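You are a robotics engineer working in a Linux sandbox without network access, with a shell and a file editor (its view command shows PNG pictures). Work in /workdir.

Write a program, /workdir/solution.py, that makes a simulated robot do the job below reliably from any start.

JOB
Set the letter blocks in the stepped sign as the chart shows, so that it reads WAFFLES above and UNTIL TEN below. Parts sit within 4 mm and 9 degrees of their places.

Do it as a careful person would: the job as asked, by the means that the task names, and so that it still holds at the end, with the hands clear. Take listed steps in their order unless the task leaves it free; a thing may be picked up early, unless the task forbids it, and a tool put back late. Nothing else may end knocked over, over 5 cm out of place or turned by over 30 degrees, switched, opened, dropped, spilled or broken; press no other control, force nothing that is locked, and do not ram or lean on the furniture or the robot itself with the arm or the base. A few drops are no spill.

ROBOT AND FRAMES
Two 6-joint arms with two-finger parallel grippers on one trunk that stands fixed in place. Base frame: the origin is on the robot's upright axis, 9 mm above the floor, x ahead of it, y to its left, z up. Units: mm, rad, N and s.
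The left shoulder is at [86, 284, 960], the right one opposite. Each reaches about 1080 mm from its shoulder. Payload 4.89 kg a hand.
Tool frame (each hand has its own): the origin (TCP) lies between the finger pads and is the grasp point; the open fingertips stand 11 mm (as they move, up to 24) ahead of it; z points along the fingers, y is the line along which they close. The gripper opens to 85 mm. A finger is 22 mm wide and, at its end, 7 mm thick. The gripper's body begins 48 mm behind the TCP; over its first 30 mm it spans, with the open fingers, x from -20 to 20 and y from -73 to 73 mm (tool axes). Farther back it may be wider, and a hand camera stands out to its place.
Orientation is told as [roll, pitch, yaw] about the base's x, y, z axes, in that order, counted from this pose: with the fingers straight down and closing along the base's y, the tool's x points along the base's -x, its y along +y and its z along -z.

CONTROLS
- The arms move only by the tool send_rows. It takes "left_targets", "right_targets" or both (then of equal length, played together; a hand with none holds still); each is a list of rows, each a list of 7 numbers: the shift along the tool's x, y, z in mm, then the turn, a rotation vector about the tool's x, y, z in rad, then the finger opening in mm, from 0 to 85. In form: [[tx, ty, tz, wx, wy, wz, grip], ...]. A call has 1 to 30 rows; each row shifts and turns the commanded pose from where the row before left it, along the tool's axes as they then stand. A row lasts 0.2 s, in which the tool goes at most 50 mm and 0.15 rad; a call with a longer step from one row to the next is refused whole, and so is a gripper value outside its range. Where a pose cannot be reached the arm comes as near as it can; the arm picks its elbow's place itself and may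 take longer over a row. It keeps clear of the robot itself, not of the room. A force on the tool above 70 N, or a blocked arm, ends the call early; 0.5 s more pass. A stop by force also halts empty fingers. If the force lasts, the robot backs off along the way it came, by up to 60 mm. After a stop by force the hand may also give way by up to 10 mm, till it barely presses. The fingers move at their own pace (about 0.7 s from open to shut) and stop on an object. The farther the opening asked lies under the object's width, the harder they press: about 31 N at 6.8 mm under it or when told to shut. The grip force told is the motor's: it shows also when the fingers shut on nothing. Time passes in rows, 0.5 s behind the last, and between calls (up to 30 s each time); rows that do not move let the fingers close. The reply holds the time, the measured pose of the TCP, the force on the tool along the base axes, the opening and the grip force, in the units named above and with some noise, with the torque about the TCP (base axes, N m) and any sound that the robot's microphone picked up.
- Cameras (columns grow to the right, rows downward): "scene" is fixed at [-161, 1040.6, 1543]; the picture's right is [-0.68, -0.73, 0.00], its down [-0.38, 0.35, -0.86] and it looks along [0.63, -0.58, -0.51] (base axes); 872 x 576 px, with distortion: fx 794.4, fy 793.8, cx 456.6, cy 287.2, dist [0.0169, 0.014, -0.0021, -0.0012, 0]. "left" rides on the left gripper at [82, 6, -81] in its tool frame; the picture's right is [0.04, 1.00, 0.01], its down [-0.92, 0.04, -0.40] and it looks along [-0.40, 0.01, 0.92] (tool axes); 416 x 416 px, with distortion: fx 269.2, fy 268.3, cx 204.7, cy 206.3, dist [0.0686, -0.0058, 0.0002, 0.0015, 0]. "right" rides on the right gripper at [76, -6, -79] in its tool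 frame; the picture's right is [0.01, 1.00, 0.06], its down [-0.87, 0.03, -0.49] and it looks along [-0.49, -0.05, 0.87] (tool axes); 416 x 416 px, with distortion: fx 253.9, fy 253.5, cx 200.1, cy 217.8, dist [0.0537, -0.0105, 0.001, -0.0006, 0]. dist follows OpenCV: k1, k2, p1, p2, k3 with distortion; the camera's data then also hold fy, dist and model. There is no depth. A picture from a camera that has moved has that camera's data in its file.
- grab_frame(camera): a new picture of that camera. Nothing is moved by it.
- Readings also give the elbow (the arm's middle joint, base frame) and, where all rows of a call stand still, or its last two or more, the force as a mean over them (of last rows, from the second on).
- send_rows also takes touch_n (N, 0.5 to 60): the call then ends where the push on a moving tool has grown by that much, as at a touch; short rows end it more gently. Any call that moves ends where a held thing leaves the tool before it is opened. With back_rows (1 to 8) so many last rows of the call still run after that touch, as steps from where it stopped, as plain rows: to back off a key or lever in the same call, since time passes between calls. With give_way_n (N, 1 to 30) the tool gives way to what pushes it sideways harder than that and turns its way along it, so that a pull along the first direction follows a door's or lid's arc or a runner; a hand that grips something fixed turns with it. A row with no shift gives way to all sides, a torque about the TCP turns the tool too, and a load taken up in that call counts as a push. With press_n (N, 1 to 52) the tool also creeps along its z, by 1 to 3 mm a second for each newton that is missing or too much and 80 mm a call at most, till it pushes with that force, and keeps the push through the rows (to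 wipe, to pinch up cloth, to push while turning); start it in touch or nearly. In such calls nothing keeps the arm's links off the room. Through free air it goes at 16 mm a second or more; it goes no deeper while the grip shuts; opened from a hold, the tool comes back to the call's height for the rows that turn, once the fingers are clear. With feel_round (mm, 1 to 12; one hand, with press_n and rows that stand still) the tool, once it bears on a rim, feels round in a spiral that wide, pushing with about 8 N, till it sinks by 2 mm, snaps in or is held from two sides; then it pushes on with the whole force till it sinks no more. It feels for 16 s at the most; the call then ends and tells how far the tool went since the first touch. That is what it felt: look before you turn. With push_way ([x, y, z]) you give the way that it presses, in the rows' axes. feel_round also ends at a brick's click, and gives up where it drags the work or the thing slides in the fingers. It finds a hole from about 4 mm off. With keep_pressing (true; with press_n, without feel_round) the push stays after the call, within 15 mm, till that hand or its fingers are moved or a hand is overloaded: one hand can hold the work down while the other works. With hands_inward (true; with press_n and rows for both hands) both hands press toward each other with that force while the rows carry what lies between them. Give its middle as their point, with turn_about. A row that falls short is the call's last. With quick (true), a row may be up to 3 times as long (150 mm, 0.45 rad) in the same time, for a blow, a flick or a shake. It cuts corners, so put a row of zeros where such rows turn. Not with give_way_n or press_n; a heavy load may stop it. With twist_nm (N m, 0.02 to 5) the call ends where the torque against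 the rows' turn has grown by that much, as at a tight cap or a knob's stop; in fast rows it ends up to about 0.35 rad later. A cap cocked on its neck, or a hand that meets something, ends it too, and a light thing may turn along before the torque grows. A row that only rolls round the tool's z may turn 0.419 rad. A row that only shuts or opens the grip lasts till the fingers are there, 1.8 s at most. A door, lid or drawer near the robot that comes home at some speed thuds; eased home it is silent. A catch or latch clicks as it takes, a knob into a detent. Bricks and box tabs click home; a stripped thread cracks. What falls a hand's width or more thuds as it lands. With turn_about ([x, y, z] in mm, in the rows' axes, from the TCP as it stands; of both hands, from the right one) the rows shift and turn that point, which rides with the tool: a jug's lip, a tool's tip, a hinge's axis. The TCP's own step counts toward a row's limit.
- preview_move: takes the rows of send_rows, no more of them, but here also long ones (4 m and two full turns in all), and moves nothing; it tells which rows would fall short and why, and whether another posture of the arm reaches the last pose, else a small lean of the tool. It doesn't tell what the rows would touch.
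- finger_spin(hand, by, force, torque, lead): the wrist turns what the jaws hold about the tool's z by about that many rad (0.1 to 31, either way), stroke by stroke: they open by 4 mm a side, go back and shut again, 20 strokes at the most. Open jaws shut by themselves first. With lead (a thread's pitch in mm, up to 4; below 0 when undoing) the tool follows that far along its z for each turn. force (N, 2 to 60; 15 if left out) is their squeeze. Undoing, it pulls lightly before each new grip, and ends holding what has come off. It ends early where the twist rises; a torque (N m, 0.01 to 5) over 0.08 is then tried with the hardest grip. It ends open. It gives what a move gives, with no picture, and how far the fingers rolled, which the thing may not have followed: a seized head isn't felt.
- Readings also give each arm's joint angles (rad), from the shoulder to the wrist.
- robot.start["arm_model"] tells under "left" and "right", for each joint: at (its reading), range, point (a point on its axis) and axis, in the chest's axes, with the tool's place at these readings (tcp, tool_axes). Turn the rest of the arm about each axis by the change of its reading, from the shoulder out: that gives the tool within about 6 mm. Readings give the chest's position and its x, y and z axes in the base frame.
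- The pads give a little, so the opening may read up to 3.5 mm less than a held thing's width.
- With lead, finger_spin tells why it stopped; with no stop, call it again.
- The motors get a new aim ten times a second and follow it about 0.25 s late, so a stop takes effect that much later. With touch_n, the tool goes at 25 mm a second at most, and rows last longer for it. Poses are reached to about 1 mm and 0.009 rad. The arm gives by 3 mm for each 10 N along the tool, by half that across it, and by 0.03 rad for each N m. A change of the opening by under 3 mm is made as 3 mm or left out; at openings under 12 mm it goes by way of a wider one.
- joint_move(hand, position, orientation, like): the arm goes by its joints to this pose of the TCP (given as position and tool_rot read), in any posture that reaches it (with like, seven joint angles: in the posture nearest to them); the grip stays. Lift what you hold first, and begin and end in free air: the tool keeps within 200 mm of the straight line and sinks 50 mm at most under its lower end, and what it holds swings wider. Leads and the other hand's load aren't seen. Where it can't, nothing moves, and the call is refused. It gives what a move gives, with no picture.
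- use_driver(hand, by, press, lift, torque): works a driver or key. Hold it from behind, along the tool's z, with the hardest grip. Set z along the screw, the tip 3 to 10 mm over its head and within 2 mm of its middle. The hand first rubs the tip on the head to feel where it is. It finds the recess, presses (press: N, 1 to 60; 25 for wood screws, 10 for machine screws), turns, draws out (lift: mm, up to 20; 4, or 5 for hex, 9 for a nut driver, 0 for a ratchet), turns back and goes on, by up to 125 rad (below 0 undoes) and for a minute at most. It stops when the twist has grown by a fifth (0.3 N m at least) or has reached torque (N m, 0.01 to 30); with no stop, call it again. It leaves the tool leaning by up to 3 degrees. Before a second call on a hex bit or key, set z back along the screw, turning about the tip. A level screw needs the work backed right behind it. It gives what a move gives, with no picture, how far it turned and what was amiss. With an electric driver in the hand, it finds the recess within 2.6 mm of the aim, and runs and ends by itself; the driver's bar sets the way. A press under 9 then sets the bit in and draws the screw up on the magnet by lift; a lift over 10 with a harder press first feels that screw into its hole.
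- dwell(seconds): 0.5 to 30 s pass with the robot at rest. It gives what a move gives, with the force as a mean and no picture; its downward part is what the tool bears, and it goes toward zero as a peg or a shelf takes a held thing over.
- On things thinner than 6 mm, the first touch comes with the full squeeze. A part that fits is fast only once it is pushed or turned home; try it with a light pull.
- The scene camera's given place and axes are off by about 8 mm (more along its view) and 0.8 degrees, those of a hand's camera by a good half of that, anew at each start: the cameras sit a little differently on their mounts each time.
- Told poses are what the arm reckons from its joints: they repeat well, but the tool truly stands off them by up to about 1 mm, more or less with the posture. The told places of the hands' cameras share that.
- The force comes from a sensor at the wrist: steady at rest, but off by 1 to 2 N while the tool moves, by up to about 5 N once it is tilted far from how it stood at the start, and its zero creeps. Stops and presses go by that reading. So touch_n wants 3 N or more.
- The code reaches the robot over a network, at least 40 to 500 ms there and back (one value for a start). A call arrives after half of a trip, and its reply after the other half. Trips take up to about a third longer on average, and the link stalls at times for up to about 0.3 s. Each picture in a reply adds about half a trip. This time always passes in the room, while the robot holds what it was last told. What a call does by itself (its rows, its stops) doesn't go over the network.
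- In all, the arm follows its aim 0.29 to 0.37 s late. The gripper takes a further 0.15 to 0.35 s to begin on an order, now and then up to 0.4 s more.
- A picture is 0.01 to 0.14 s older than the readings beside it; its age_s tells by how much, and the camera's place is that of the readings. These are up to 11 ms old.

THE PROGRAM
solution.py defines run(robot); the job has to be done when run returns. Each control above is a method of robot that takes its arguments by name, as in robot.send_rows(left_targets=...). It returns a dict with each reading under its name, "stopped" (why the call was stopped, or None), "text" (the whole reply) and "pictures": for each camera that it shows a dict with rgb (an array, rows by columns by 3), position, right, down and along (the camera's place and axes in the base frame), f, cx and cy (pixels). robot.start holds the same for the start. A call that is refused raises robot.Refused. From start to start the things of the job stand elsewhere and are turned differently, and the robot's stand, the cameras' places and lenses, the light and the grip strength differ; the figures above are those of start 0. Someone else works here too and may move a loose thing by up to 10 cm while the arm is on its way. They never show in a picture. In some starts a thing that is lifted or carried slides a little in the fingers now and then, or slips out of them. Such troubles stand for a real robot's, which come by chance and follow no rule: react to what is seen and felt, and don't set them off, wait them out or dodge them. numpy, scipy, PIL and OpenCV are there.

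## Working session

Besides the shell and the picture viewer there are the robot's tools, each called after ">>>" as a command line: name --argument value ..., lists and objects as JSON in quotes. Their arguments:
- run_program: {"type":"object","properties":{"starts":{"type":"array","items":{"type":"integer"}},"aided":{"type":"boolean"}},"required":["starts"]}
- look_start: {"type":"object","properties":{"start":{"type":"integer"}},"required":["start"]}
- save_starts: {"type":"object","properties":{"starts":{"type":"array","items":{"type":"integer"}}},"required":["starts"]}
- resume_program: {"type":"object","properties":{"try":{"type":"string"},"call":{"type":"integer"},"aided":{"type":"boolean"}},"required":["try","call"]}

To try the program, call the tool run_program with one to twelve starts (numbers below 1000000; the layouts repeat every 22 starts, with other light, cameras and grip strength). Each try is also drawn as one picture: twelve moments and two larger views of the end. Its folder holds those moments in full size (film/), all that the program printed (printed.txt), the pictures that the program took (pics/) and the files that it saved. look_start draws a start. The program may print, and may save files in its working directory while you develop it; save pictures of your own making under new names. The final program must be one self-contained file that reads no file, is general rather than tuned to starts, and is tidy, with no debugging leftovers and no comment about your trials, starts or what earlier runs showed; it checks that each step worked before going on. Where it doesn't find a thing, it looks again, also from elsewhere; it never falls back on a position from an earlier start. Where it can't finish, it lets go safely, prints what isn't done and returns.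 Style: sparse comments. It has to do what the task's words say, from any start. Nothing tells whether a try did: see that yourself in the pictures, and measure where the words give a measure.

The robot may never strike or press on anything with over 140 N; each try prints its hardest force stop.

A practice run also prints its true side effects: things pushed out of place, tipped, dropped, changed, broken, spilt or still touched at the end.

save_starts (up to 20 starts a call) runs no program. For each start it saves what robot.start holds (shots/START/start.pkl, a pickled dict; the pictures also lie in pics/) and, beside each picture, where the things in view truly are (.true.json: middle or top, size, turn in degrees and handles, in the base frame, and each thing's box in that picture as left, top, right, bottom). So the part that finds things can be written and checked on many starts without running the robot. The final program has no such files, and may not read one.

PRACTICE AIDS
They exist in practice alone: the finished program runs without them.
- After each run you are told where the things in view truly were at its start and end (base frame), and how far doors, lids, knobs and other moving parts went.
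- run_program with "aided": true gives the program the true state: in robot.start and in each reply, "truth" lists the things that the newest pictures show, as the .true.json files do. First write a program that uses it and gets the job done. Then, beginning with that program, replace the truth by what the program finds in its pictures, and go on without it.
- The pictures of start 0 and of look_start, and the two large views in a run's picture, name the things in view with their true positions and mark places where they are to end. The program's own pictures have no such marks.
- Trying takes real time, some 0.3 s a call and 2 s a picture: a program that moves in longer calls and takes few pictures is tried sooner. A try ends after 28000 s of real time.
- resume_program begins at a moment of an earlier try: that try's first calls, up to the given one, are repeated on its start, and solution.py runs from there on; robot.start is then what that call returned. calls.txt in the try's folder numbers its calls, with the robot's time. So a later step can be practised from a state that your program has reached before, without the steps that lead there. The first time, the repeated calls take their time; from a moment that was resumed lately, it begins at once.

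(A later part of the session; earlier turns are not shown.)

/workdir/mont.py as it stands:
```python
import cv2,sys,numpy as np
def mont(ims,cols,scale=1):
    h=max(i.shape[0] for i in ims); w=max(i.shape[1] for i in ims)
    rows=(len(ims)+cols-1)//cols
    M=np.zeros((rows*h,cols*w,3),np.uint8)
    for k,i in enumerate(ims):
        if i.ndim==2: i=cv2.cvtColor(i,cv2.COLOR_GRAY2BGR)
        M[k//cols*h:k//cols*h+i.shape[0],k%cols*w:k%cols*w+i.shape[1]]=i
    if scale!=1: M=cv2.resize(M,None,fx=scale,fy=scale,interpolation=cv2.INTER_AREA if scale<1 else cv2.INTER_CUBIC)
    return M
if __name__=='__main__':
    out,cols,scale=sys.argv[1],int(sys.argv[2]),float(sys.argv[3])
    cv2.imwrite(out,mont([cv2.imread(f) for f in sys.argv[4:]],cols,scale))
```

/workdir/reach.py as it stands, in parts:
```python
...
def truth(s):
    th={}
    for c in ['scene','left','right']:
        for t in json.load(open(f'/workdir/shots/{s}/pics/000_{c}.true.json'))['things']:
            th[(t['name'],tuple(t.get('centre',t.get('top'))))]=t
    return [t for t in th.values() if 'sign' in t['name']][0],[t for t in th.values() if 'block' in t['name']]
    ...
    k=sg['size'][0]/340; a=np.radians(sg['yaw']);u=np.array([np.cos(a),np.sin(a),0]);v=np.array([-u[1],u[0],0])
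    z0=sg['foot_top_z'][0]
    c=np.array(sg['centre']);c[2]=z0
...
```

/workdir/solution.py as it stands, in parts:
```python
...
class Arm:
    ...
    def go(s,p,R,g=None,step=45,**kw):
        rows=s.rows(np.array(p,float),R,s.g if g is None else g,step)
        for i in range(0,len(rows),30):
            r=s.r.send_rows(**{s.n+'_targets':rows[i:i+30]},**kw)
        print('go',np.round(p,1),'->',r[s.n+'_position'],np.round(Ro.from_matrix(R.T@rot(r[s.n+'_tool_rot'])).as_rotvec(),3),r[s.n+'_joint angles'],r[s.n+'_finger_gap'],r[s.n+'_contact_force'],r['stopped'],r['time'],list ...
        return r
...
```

View /workdir/runs/005_start1/film.png

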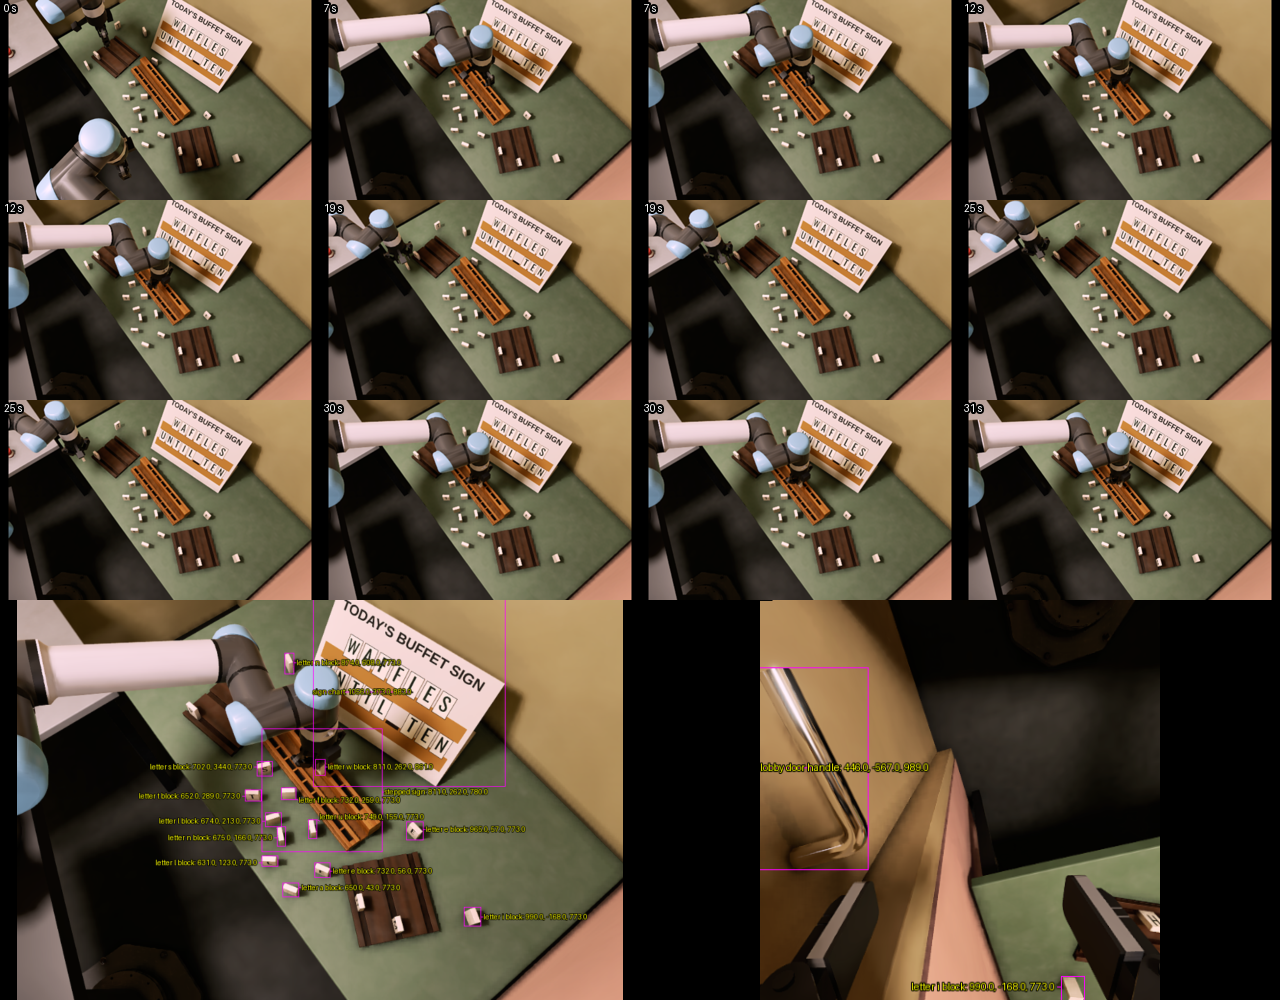

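```bash
cd /workdir; cat > util.py <<'E'
import pickle,cv2,numpy as np
from reach import truth
from mont import mont
def proj(p,P):
    R=np.array([p['right'],p['down'],p['along']]);q=(np.asarray(P,float)-p['position'])@R.T
    z=np.maximum(q[...,2],1);x=q[...,0]/z;y=q[...,1]/z;r=x*x+y*y
    k1,k2,p1,p2,k3=p['dist'];r=np.minimum(r,2);k=1+k1*r+k2*r*r
    return np.stack([p['cx']+p['f']*(x*k+2*p1*x*y+p2*(r+2*x*x)),p['cy']+p['fy']*(y*k+p1*(r+2*y*y)+2*p2*x*y)],-1)
def start(s): return pickle.load(open(f'/workdir/shots/{s}/start.pkl','rb'))
def ortho(p,z,res=4,x=(1500,-100),y=(1300,-900)):
    X,Y=np.meshgrid(np.arange(x[0],x[1],-res),np.arange(y[0],y[1],-res),indexing='ij')
    uv=proj(p,np.stack([X,Y,X*0+z],-1)).astype(np.float32)
    return cv2.remap(p['rgb'][...,::-1],uv[...,0],uv[...,1],cv2.INTER_LINEAR)
E
python3 - <<'E'
from util import *
ims=[]
for s in [0,1,3,4,5,6,8,9,10,13,15,17]:
    sg,bl=truth(s);d=start(s)
    o=ortho(d['pictures']['scene'],sg['foot_top_z'][0])
    f=lambda p:(int((1300-p[1])/4),int((1500-p[0])/4))
    for q in [(60,420),(60,-420),d['left_position'],d['right_position']]: cv2.circle(o,f(q),4,(0,0,255),-1)
    for q in [(60,420),(60,-420)]: cv2.circle(o,f(q),920//4,(0,255,255),1)
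    cv2.putText(o,str(s),(5,20),0,.7,(255,255,255),2)
    ims.append(o)
cv2.imwrite('tmp/a.jpg',mont(ims,3))
E
```

```text
(no output)
```

View /workdir/tmp/a.jpg

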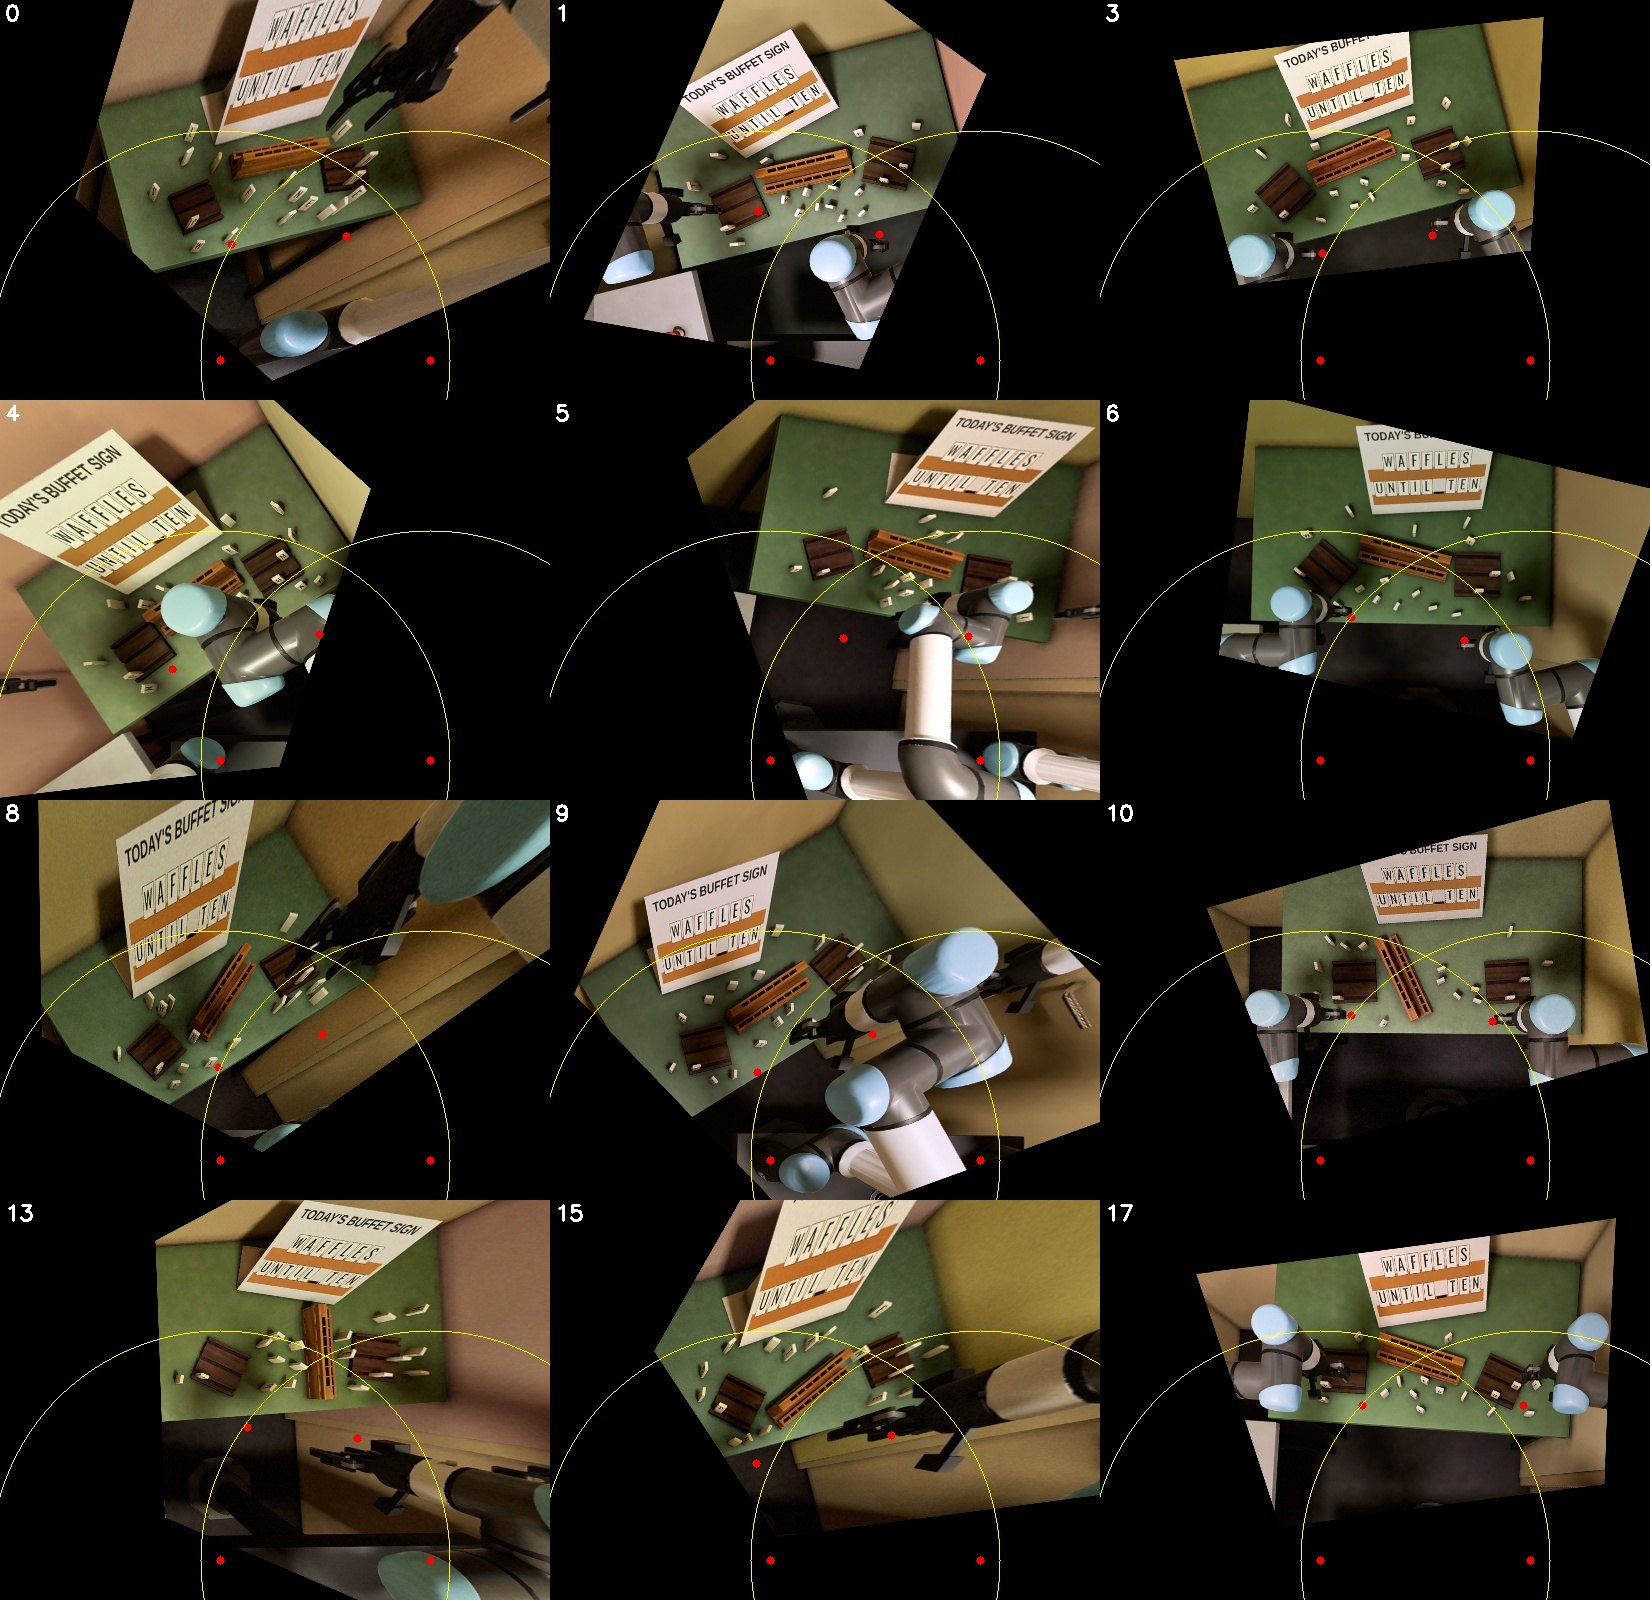

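```bash
cd /workdir
python3 - <<'E'
from util import *
ims=[]
for s in [4,13,19,20,1002,1009]:
    d=start(s)
    row=[]
    for c in ['scene','left','right']:
        im=cv2.GaussianBlur(d['pictures'][c]['rgb'].astype(np.float32),(0,0),0.8)+6
        a=np.log(im[...,0]/im[...,1]);b=np.log(im[...,2]/im[...,1])
        v=cv2.applyColorMap(np.clip((a+0.6)/1.3*255,0,255).astype(np.uint8),cv2.COLORMAP_TURBO)
        if c=='scene': row.append(cv2.resize(v,(454,300),interpolation=cv2.INTER_AREA))
        else: row+= [cv2.resize(d['pictures'][c]['rgb'][...,::-1],(300,300),interpolation=cv2.INTER_AREA),cv2.resize(v,(300,300),interpolation=cv2.INTER_AREA)]
    ims.append(np.hstack(row))
cv2.imwrite('tmp/a.jpg',np.vstack(ims))
E
```

```text
(no output)
```

View /workdir/tmp/a.jpg

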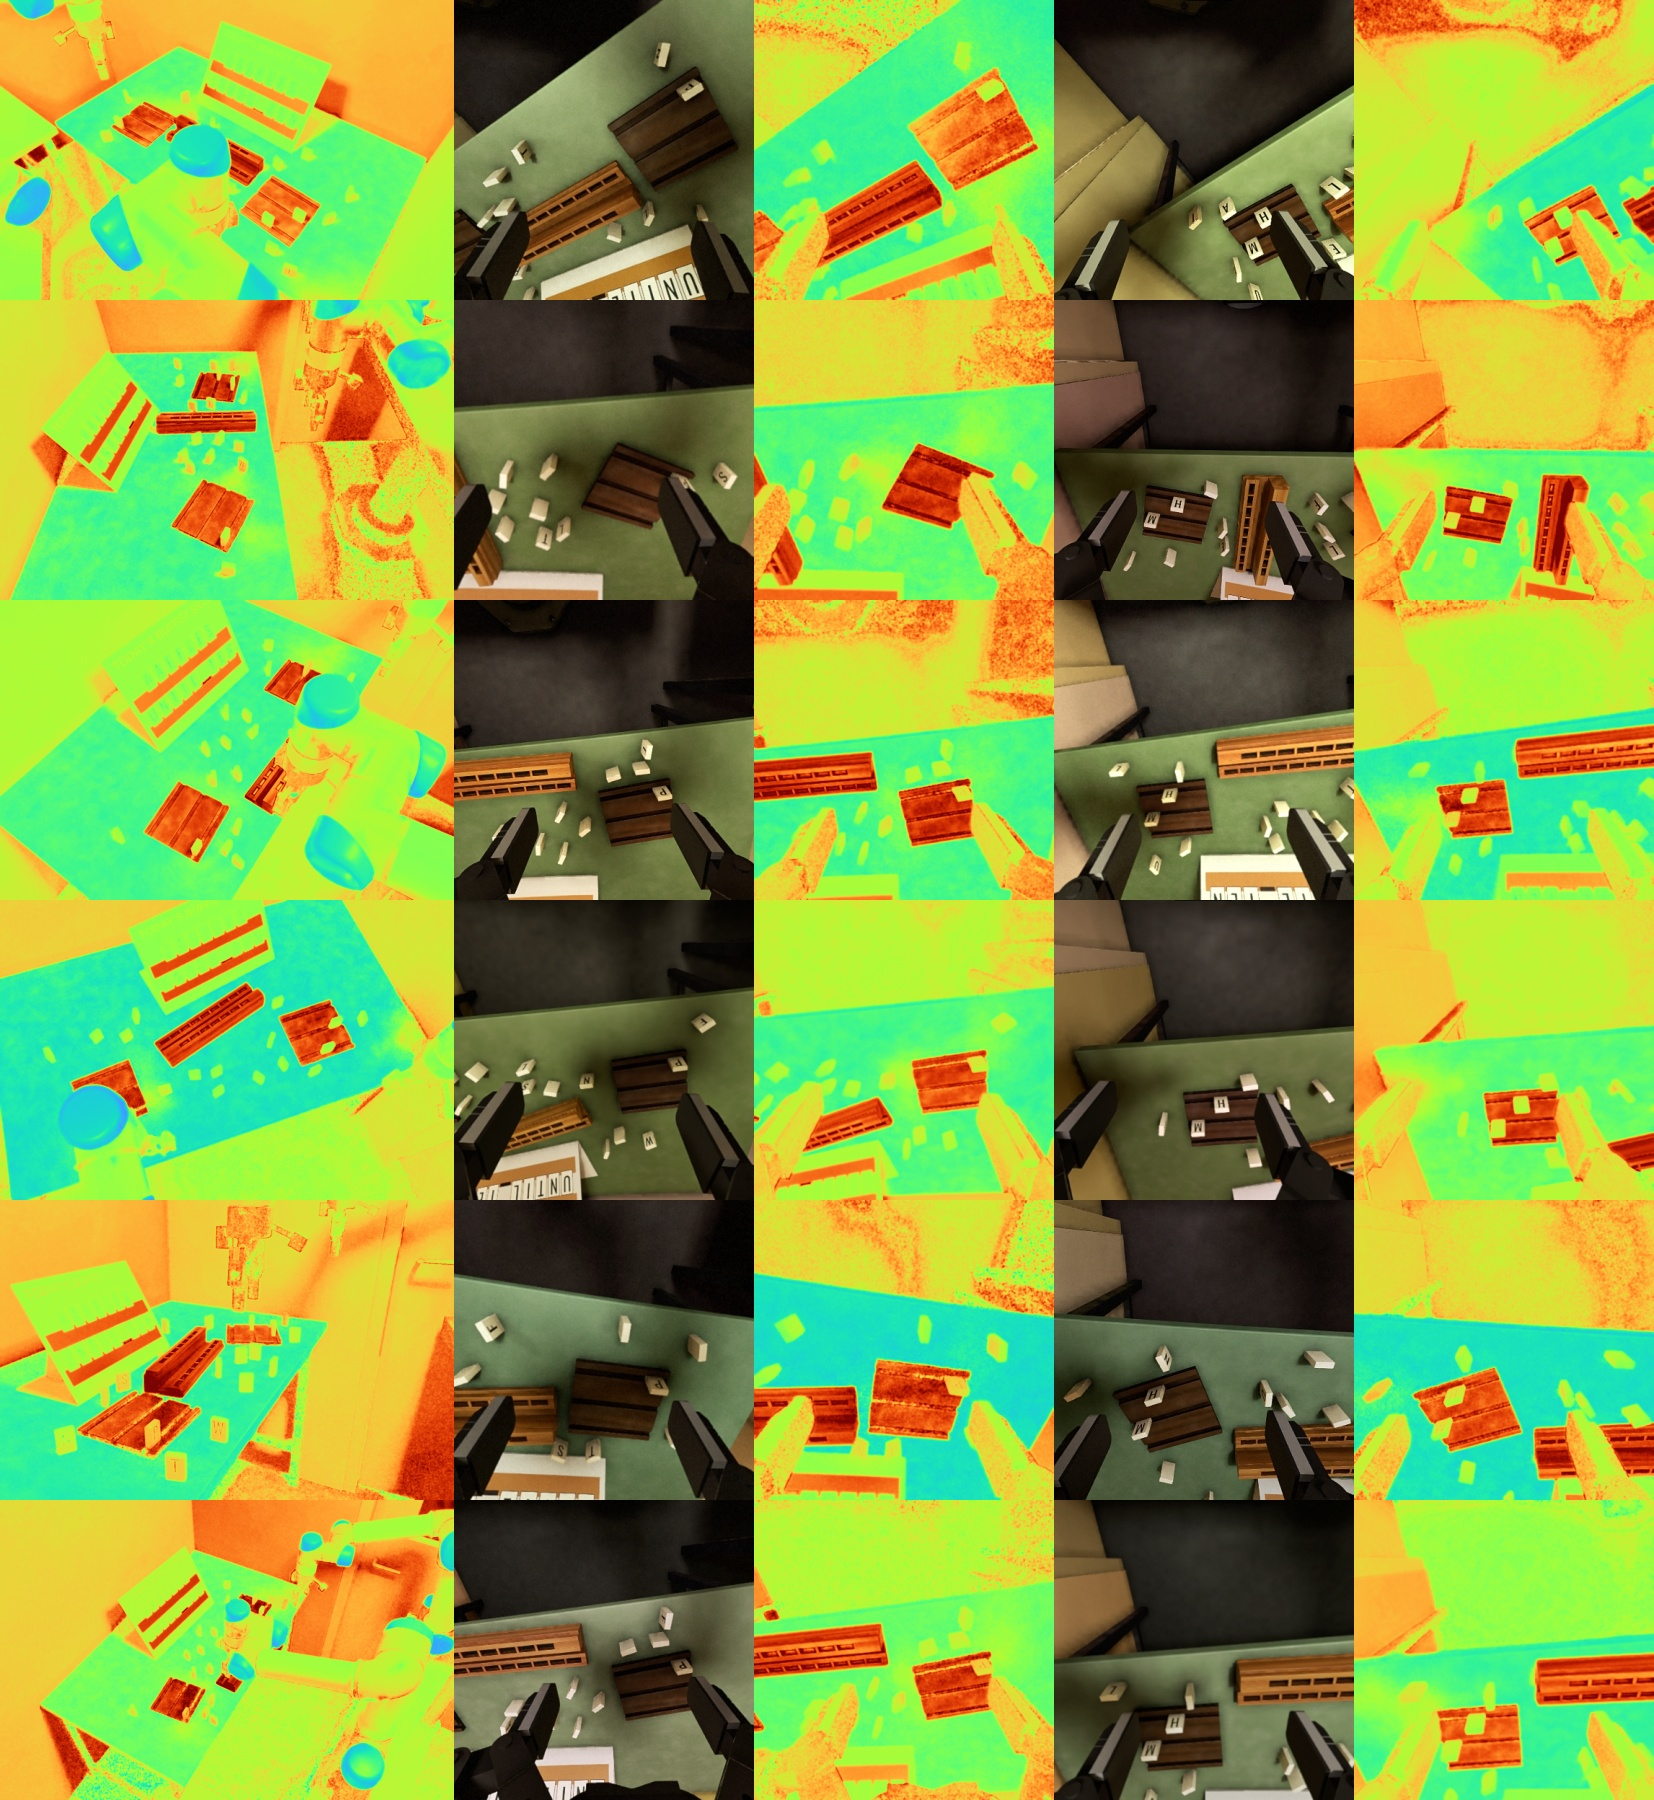

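```bash
cd /workdir; python3 - <<'E'
from util import *
import os
ims=[]
def G(rgb,w=0.72):
    im=np.log(cv2.GaussianBlur(rgb.astype(np.float32),(0,0),0.8)+8)
    return im[...,1]-w*im[...,0]-(1-w)*im[...,2]
for s in [4,13,20,1009]:
    d=start(s)
    row=[]
    for c in ['scene','left','right']:
        g=G(d['pictures'][c]['rgb'])
        v=cv2.applyColorMap(np.clip((g+0.3)/0.7*255,0,255).astype(np.uint8),cv2.COLORMAP_TURBO)
        row.append(cv2.resize(v,(454 if c=='scene' else 300,300),interpolation=cv2.INTER_AREA))
    ims.append(np.hstack(row))
L=pickle.load(open('runs/005_start1/log.pkl','rb'))
col=[]
for i in [0,3,6,9]:
    g=G(L[i]['pictures']['left']['rgb']);col.append(cv2.resize(cv2.applyColorMap(np.clip((g+0.3)/0.7*255,0,255).astype(np.uint8),cv2.COLORMAP_TURBO),(300,300)))
cv2.imwrite('tmp/a.jpg',np.hstack([np.vstack(ims),np.vstack(col)]))
out=[]
for s in sorted(map(int,os.listdir('shots'))):
    d=start(s);o=[]
    for c in ['scene','left','right']:
        rgb=d['pictures'][c]['rgb'];g=G(rgb);lum=rgb.mean(2)
        t=np.median(g[(g>0.6*np.percentile(g,97))]);
        br=lum>np.percentile(lum,99.5)
        o.append(f'{t:.2f}/{np.median(g[br]):.2f}')
    out.append(' '.join(o))
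print(' | '.join(out))
E
```

```text
0.20/-0.00 0.14/-0.06 0.21/-0.01 | 0.12/-0.02 0.26/0.09 0.11/-0.07 | 0.33/0.02 0.25/-0.04 0.36/0.05 | 0.25/0.01 0.25/0.01 0.29/0.05 | 0.17/0.03 0.18/0.04 0.23/0.05 | 0.24/nan 0.28/0.01 0.29/0.01 | 0.32/0.07 0.31/0.02 0.27/-0.04 | 0.21/0.05 0.24/0.07 0.07/-0.03 | 0.24/0.02 0.20/0.01 0.24/0.05 | 0.14/-0.04 0.25/0.03 0.24/0.03 | 0.12/0.01 0.10/0.03 0.10/-0.04 | 0.22/0.05 0.21/-0.00 0.22/0.02 | 0.18/-0.00 0.20/0.01 0.25/0.02 | 0.23/0.01 0.20/-0.01 0.17/-0.05 | 0.17/0.01 0.20/0.03 0.13/-0.04 | 0.21/-0.00 0.16/-0.02 0.16/-0.02 | 0.28/0.05 0.32/0.05 0.32/0.04 | 0.21/-0.05 0.29/0.03 0.23/-0.01 | 0.18/-0.02 0.17/-0.01 0.16/-0.02 | 0.18/0.01 0.21/0.01 0.24/0.02 | 0.32/0.13 0.22/0.01 0.17/-0.03 | 0.19/-0.01 0.22/0.02 0.22/0.01 | 0.25/-0.01 0.26/-0.01 0.21/-0.00 | 0.23/0.06 0.23/0.02 0.19/-0.01 | 0.14/-0.01 0.15/-0.01 0.19/0.01 | 0.19/0.03 0.14/-0.00 0.08/-0.06 | 0.16/-0.03 0.17/-0.03 0.13/-0.08 | 0.17/0.01 0.14/0.01 0.17/0.01 | 0.18/-0.01 0.23/0.02 0.21/0.00 | 0.15/-0.01 0.18/0.03 0.16/-0.01 | 0.24/0.04 0.26/0.06 0.18/0.01 | 0.20/0.09 0.18/-0.04 0.23/0.03 | 0.20/-0.00 0.21/0.03 0.27/0.03 | 0.22/0.02 0.21/0.02 0.17/-0.06 | 0.13/-0.08 0.20/0.04 0.14/-0.07 | 0.13/-0.00 0.10/-0.03 0.16/0.00 | 0.23/0.10 0.17/-0.00 0.24/0.04 | 0.17/-0.05 0.14/0.01 0.25/0.04 | 0.14/-0.00 0.29/0.07 0.17/0.01 | 0.29/0.10 0.28/0.03 0.22/-0.03 | 0.15/-0.01 0.18/-0.00 0.21/0.00 | 0.35/0.07 0.24/-0.04 0.29/0.03
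numpy/_core/fromnumeric.py:3860: RuntimeWarning: Mean of empty slice.
  return _methods._mean(a, axis=axis, dtype=dtype,
numpy/_core/_methods.py:144: RuntimeWarning: invalid value encountered in divide
  ret = ret.dtype.type(ret / rcount)
```

View /workdir/tmp/a.jpg

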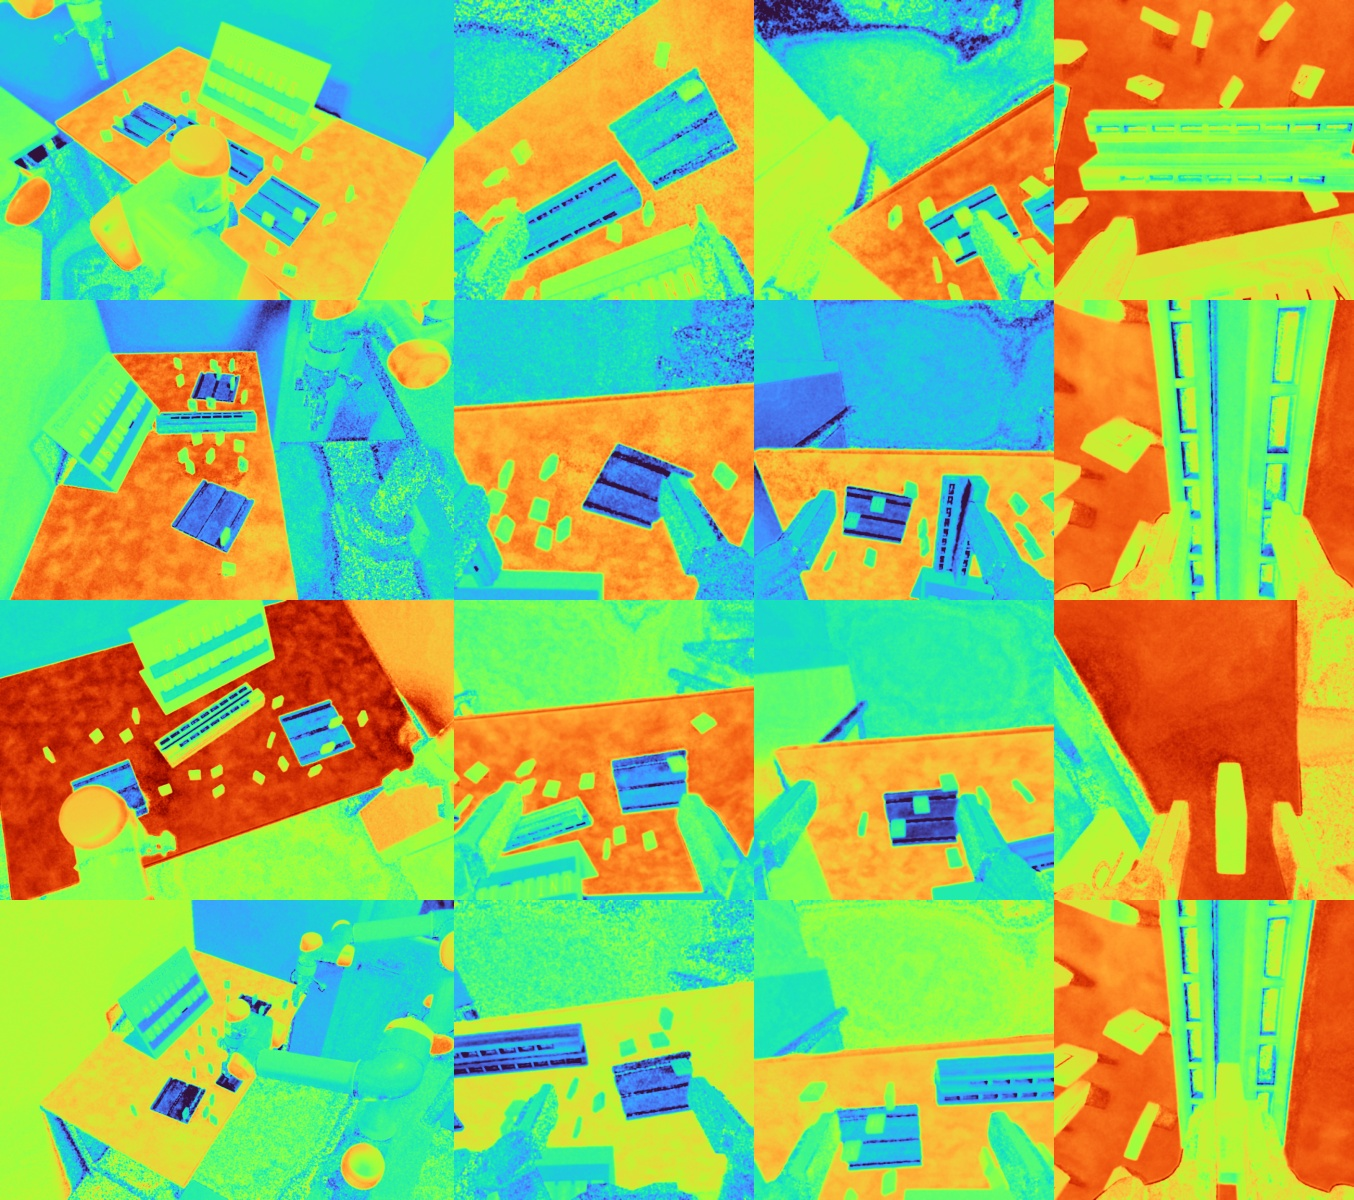

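```bash
cd /workdir; python3 - <<'E'
from util import *
L=pickle.load(open('runs/005_start1/log.pkl','rb'))
s=0.989;a=np.radians(-77);R=np.array([[np.cos(a),-np.sin(a),0],[np.sin(a),np.cos(a),0],[0,0,1]]);c=np.array([811,262,749.3])
def rect(p,z,res=0.25):
    X,Y=np.meshgrid(np.arange(-200,200,res),np.arange(60,-60,-res))
    uv=proj(p,np.stack([X,Y,X*0+z],-1)*s@R.T+c).astype(np.float32)
    o=cv2.remap(p['rgb'][...,::-1],uv[...,0],uv[...,1],cv2.INTER_CUBIC)
    for y in range(-50,51,10): cv2.line(o,(0,int((60-y)/res)),(20,int((60-y)/res)),(255,255,255));cv2.putText(o,str(y),(22,int((60-y)/res)+4),0,.4,(255,255,255))
    return o
cv2.imwrite('tmp/a.jpg',np.vstack([rect(L[0]['pictures']['left'],62),rect(L[0]['pictures']['left'],28),]))
d=start(1002)['pictures']['scene'];e=start(15)['pictures']['scene']
cv2.imwrite('tmp/b.jpg',np.hstack([cv2.resize(d['rgb'][230:400,260:440,::-1],None,fx=4,fy=4,interpolation=cv2.INTER_CUBIC),cv2.resize(e['rgb'][0:340,520:800,::-1],None,fx=2,fy=2,interpolation=cv2.INTER_CUBIC)]))
E
```

```text
(no output)
```

View /workdir/tmp/a.jpg

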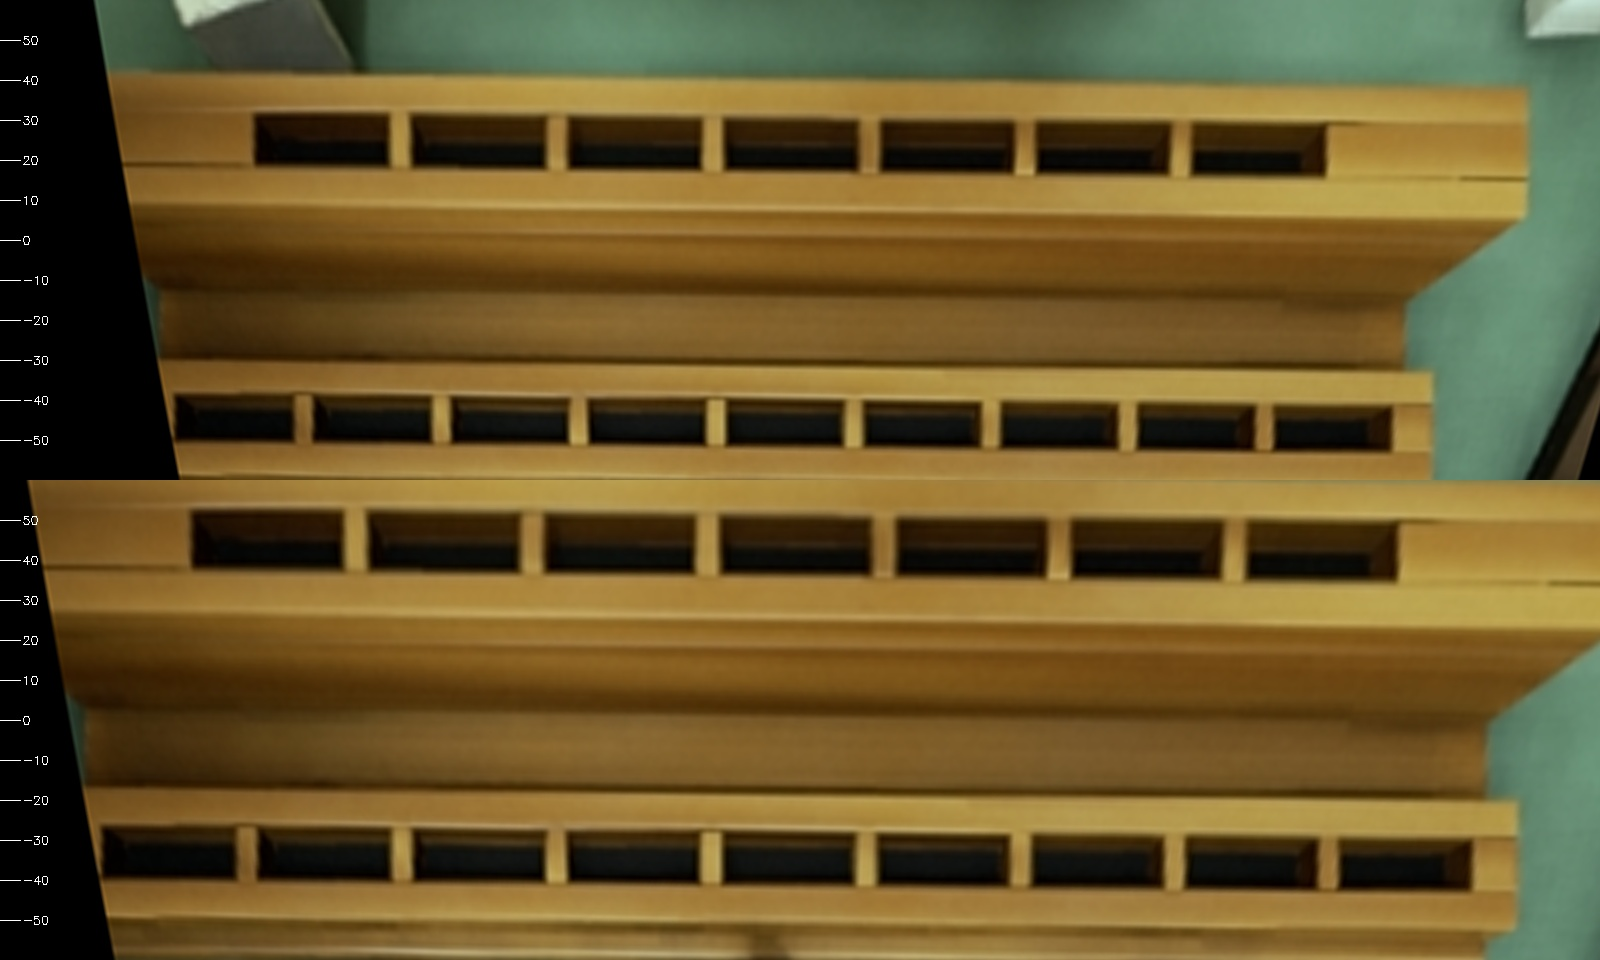

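View /workdir/tmp/b.jpg

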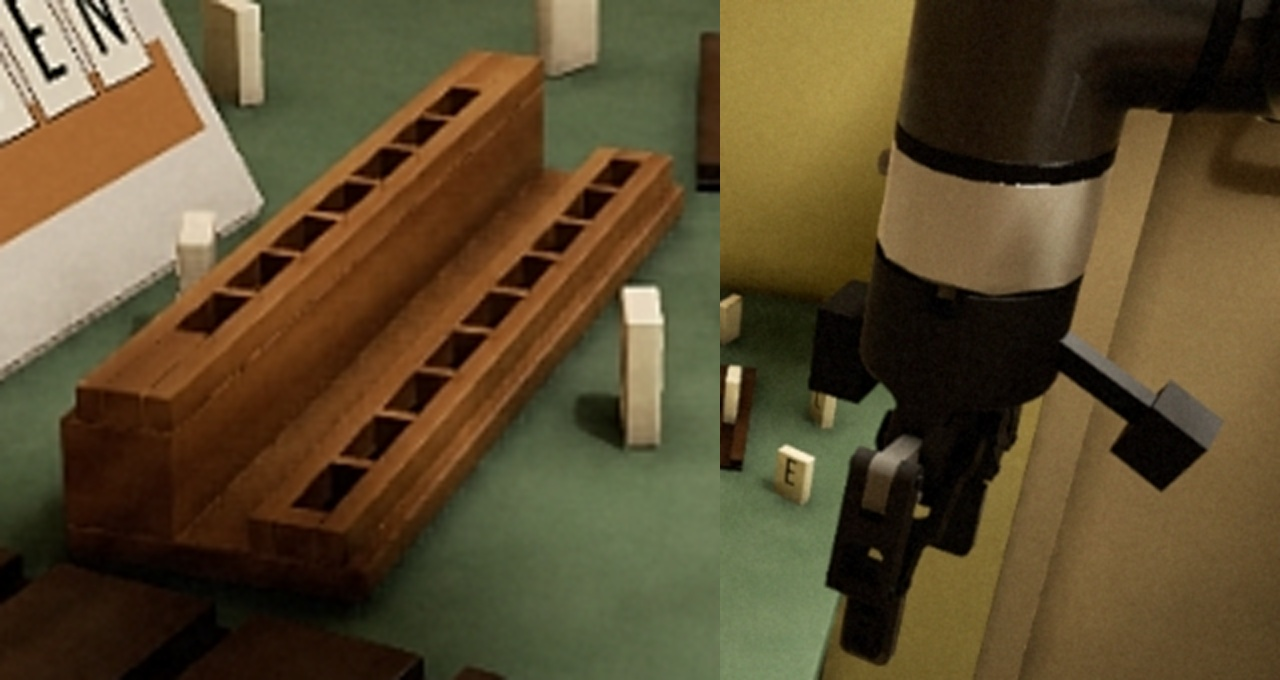

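```bash
cd /workdir; python3 - <<'E'
from util import *
import os
from scipy.optimize import least_squares
for s in [0,5,13,1003]:
    d=start(s)
    for h in ('left','right'):
        m=d['arm_model'][h];P=np.array(m['point']);A=np.array(m['axis']);n=A[1]
        f=lambda v:np.linalg.norm(v-n*(v@n))
        print(s,h,P[0],round(f(P[3]-P[1]),1),round(f(P[4]-P[3]),1),round((P[5]-P[0])@n,1),round(np.linalg.norm(np.cross(P[6]-P[5],A[6])),1),round((P[5]-m['tcp'])@A[6],1),d['chest position'],np.round(np.array(m['tcp'])+[0,0,960]-d[h+'_position'],1))
# chart corners: BL,BR,TR,TL
for s,uv in [(0,[(294,331),(427,238),(362,105),(208,173)]),(2,[(220,374),(343,177),(230,39),(47,247)]),(4,[(379,196),(562,292),(636,124),(426,41)]),(8,[(280,378),(434,243),(361,98),(166,199)]),(15,[(237,374),(353,211),(250,51),(69,174)]),(13,[(223,368),(307,213),(208,98),(79,246)])]:
    p=start(s)['pictures']['scene'];sg,_=truth(s);z=sg['foot_top_z'][0]
    def res(v):
        x,y,a,w,h,dp=v;u=np.array([np.cos(a),np.sin(a),0]);b=np.array([-u[1],u[0],0]);c=np.array([x,y,z]);t=b*dp+[0,0,h]
        return (proj(p,np.array([c-u*w/2,c+u*w/2,c+u*w/2+t,c-u*w/2+t]))-uv).ravel()
    r=least_squares(res,[1000,200,-1.4,430,268,150]);print(s,r.x.round(2),np.abs(r.fun).max().round(1),sg['size'][0])
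    if s==4:
        x,y,a,w,h,dp=r.x;u=np.array([np.cos(a),np.sin(a),0]);b=np.array([-u[1],u[0],0]);c=np.array([x,y,z]);t=b*dp+[0,0,h]
        U,V=np.meshgrid(np.linspace(-.5,.5,500),np.linspace(1,0,400))
        q=proj(p,c+U[...,None]*u*w+V[...,None]*t).astype(np.float32)
        cv2.imwrite('tmp/a.jpg',cv2.remap(p['rgb'][...,::-1],q[...,0],q[...,1],1))
E
```

```text
0 left [ 60. 420.   0.] 425.0 392.0 -134.0 99.9 242.1 [0.0, -0.1, 960.0] [-0.2  0.2  0. ]
0 right [  60. -420.    0.] 425.0 392.0 134.0 100.1 -242.0 [0.0, -0.1, 960.0] [ 0.1  0.2 -0.1]
5 left [ 60. 420.   0.] 425.0 391.9 -134.0 100.0 242.1 [0.1, -0.0, 960.1] [ 0.1 -0.1  0. ]
5 right [  60. -420.    0.] 425.0 392.0 134.0 100.0 -242.1 [0.1, -0.0, 960.1] [-0.1  0.   0. ]
13 left [ 60. 420.   0.] 425.0 392.0 -134.0 100.0 242.0 [0.1, -0.0, 960.0] [0.  0.1 0. ]
13 right [  60. -420.    0.] 425.0 392.0 134.0 100.0 -242.0 [0.1, -0.0, 960.0] [ 0.  -0.2 -0.2]
1003 left [ 60. 420.   0.] 425.0 392.0 -134.0 100.0 242.1 [-0.1, -0.1, 960.0] [0.1 0.1 0. ]
1003 right [  60. -420.    0.] 425.0 392.0 134.0 100.0 -242.0 [-0.1, -0.1, 960.0] [ 0.   0.  -0.1]
0 [982.63 230.97  -1.3  436.43 274.36 158.51] 0.3 334.0
2 [1039.75  127.2    -1.66  441.55  270.98  158.08] 0.4 349.0
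4 [849.16 599.86  -0.99 451.7  280.51 162.23] 0.9 358.0
8 [815.9  581.69  -1.05 426.68 265.36 152.6 ] 0.7 335.0
15 [986.5  334.17  -1.24 445.13 280.71 156.68] 0.2 336.0
13 [1112.37  162.52   -1.73  388.23  245.26  140.75] 0.4 355.0
```

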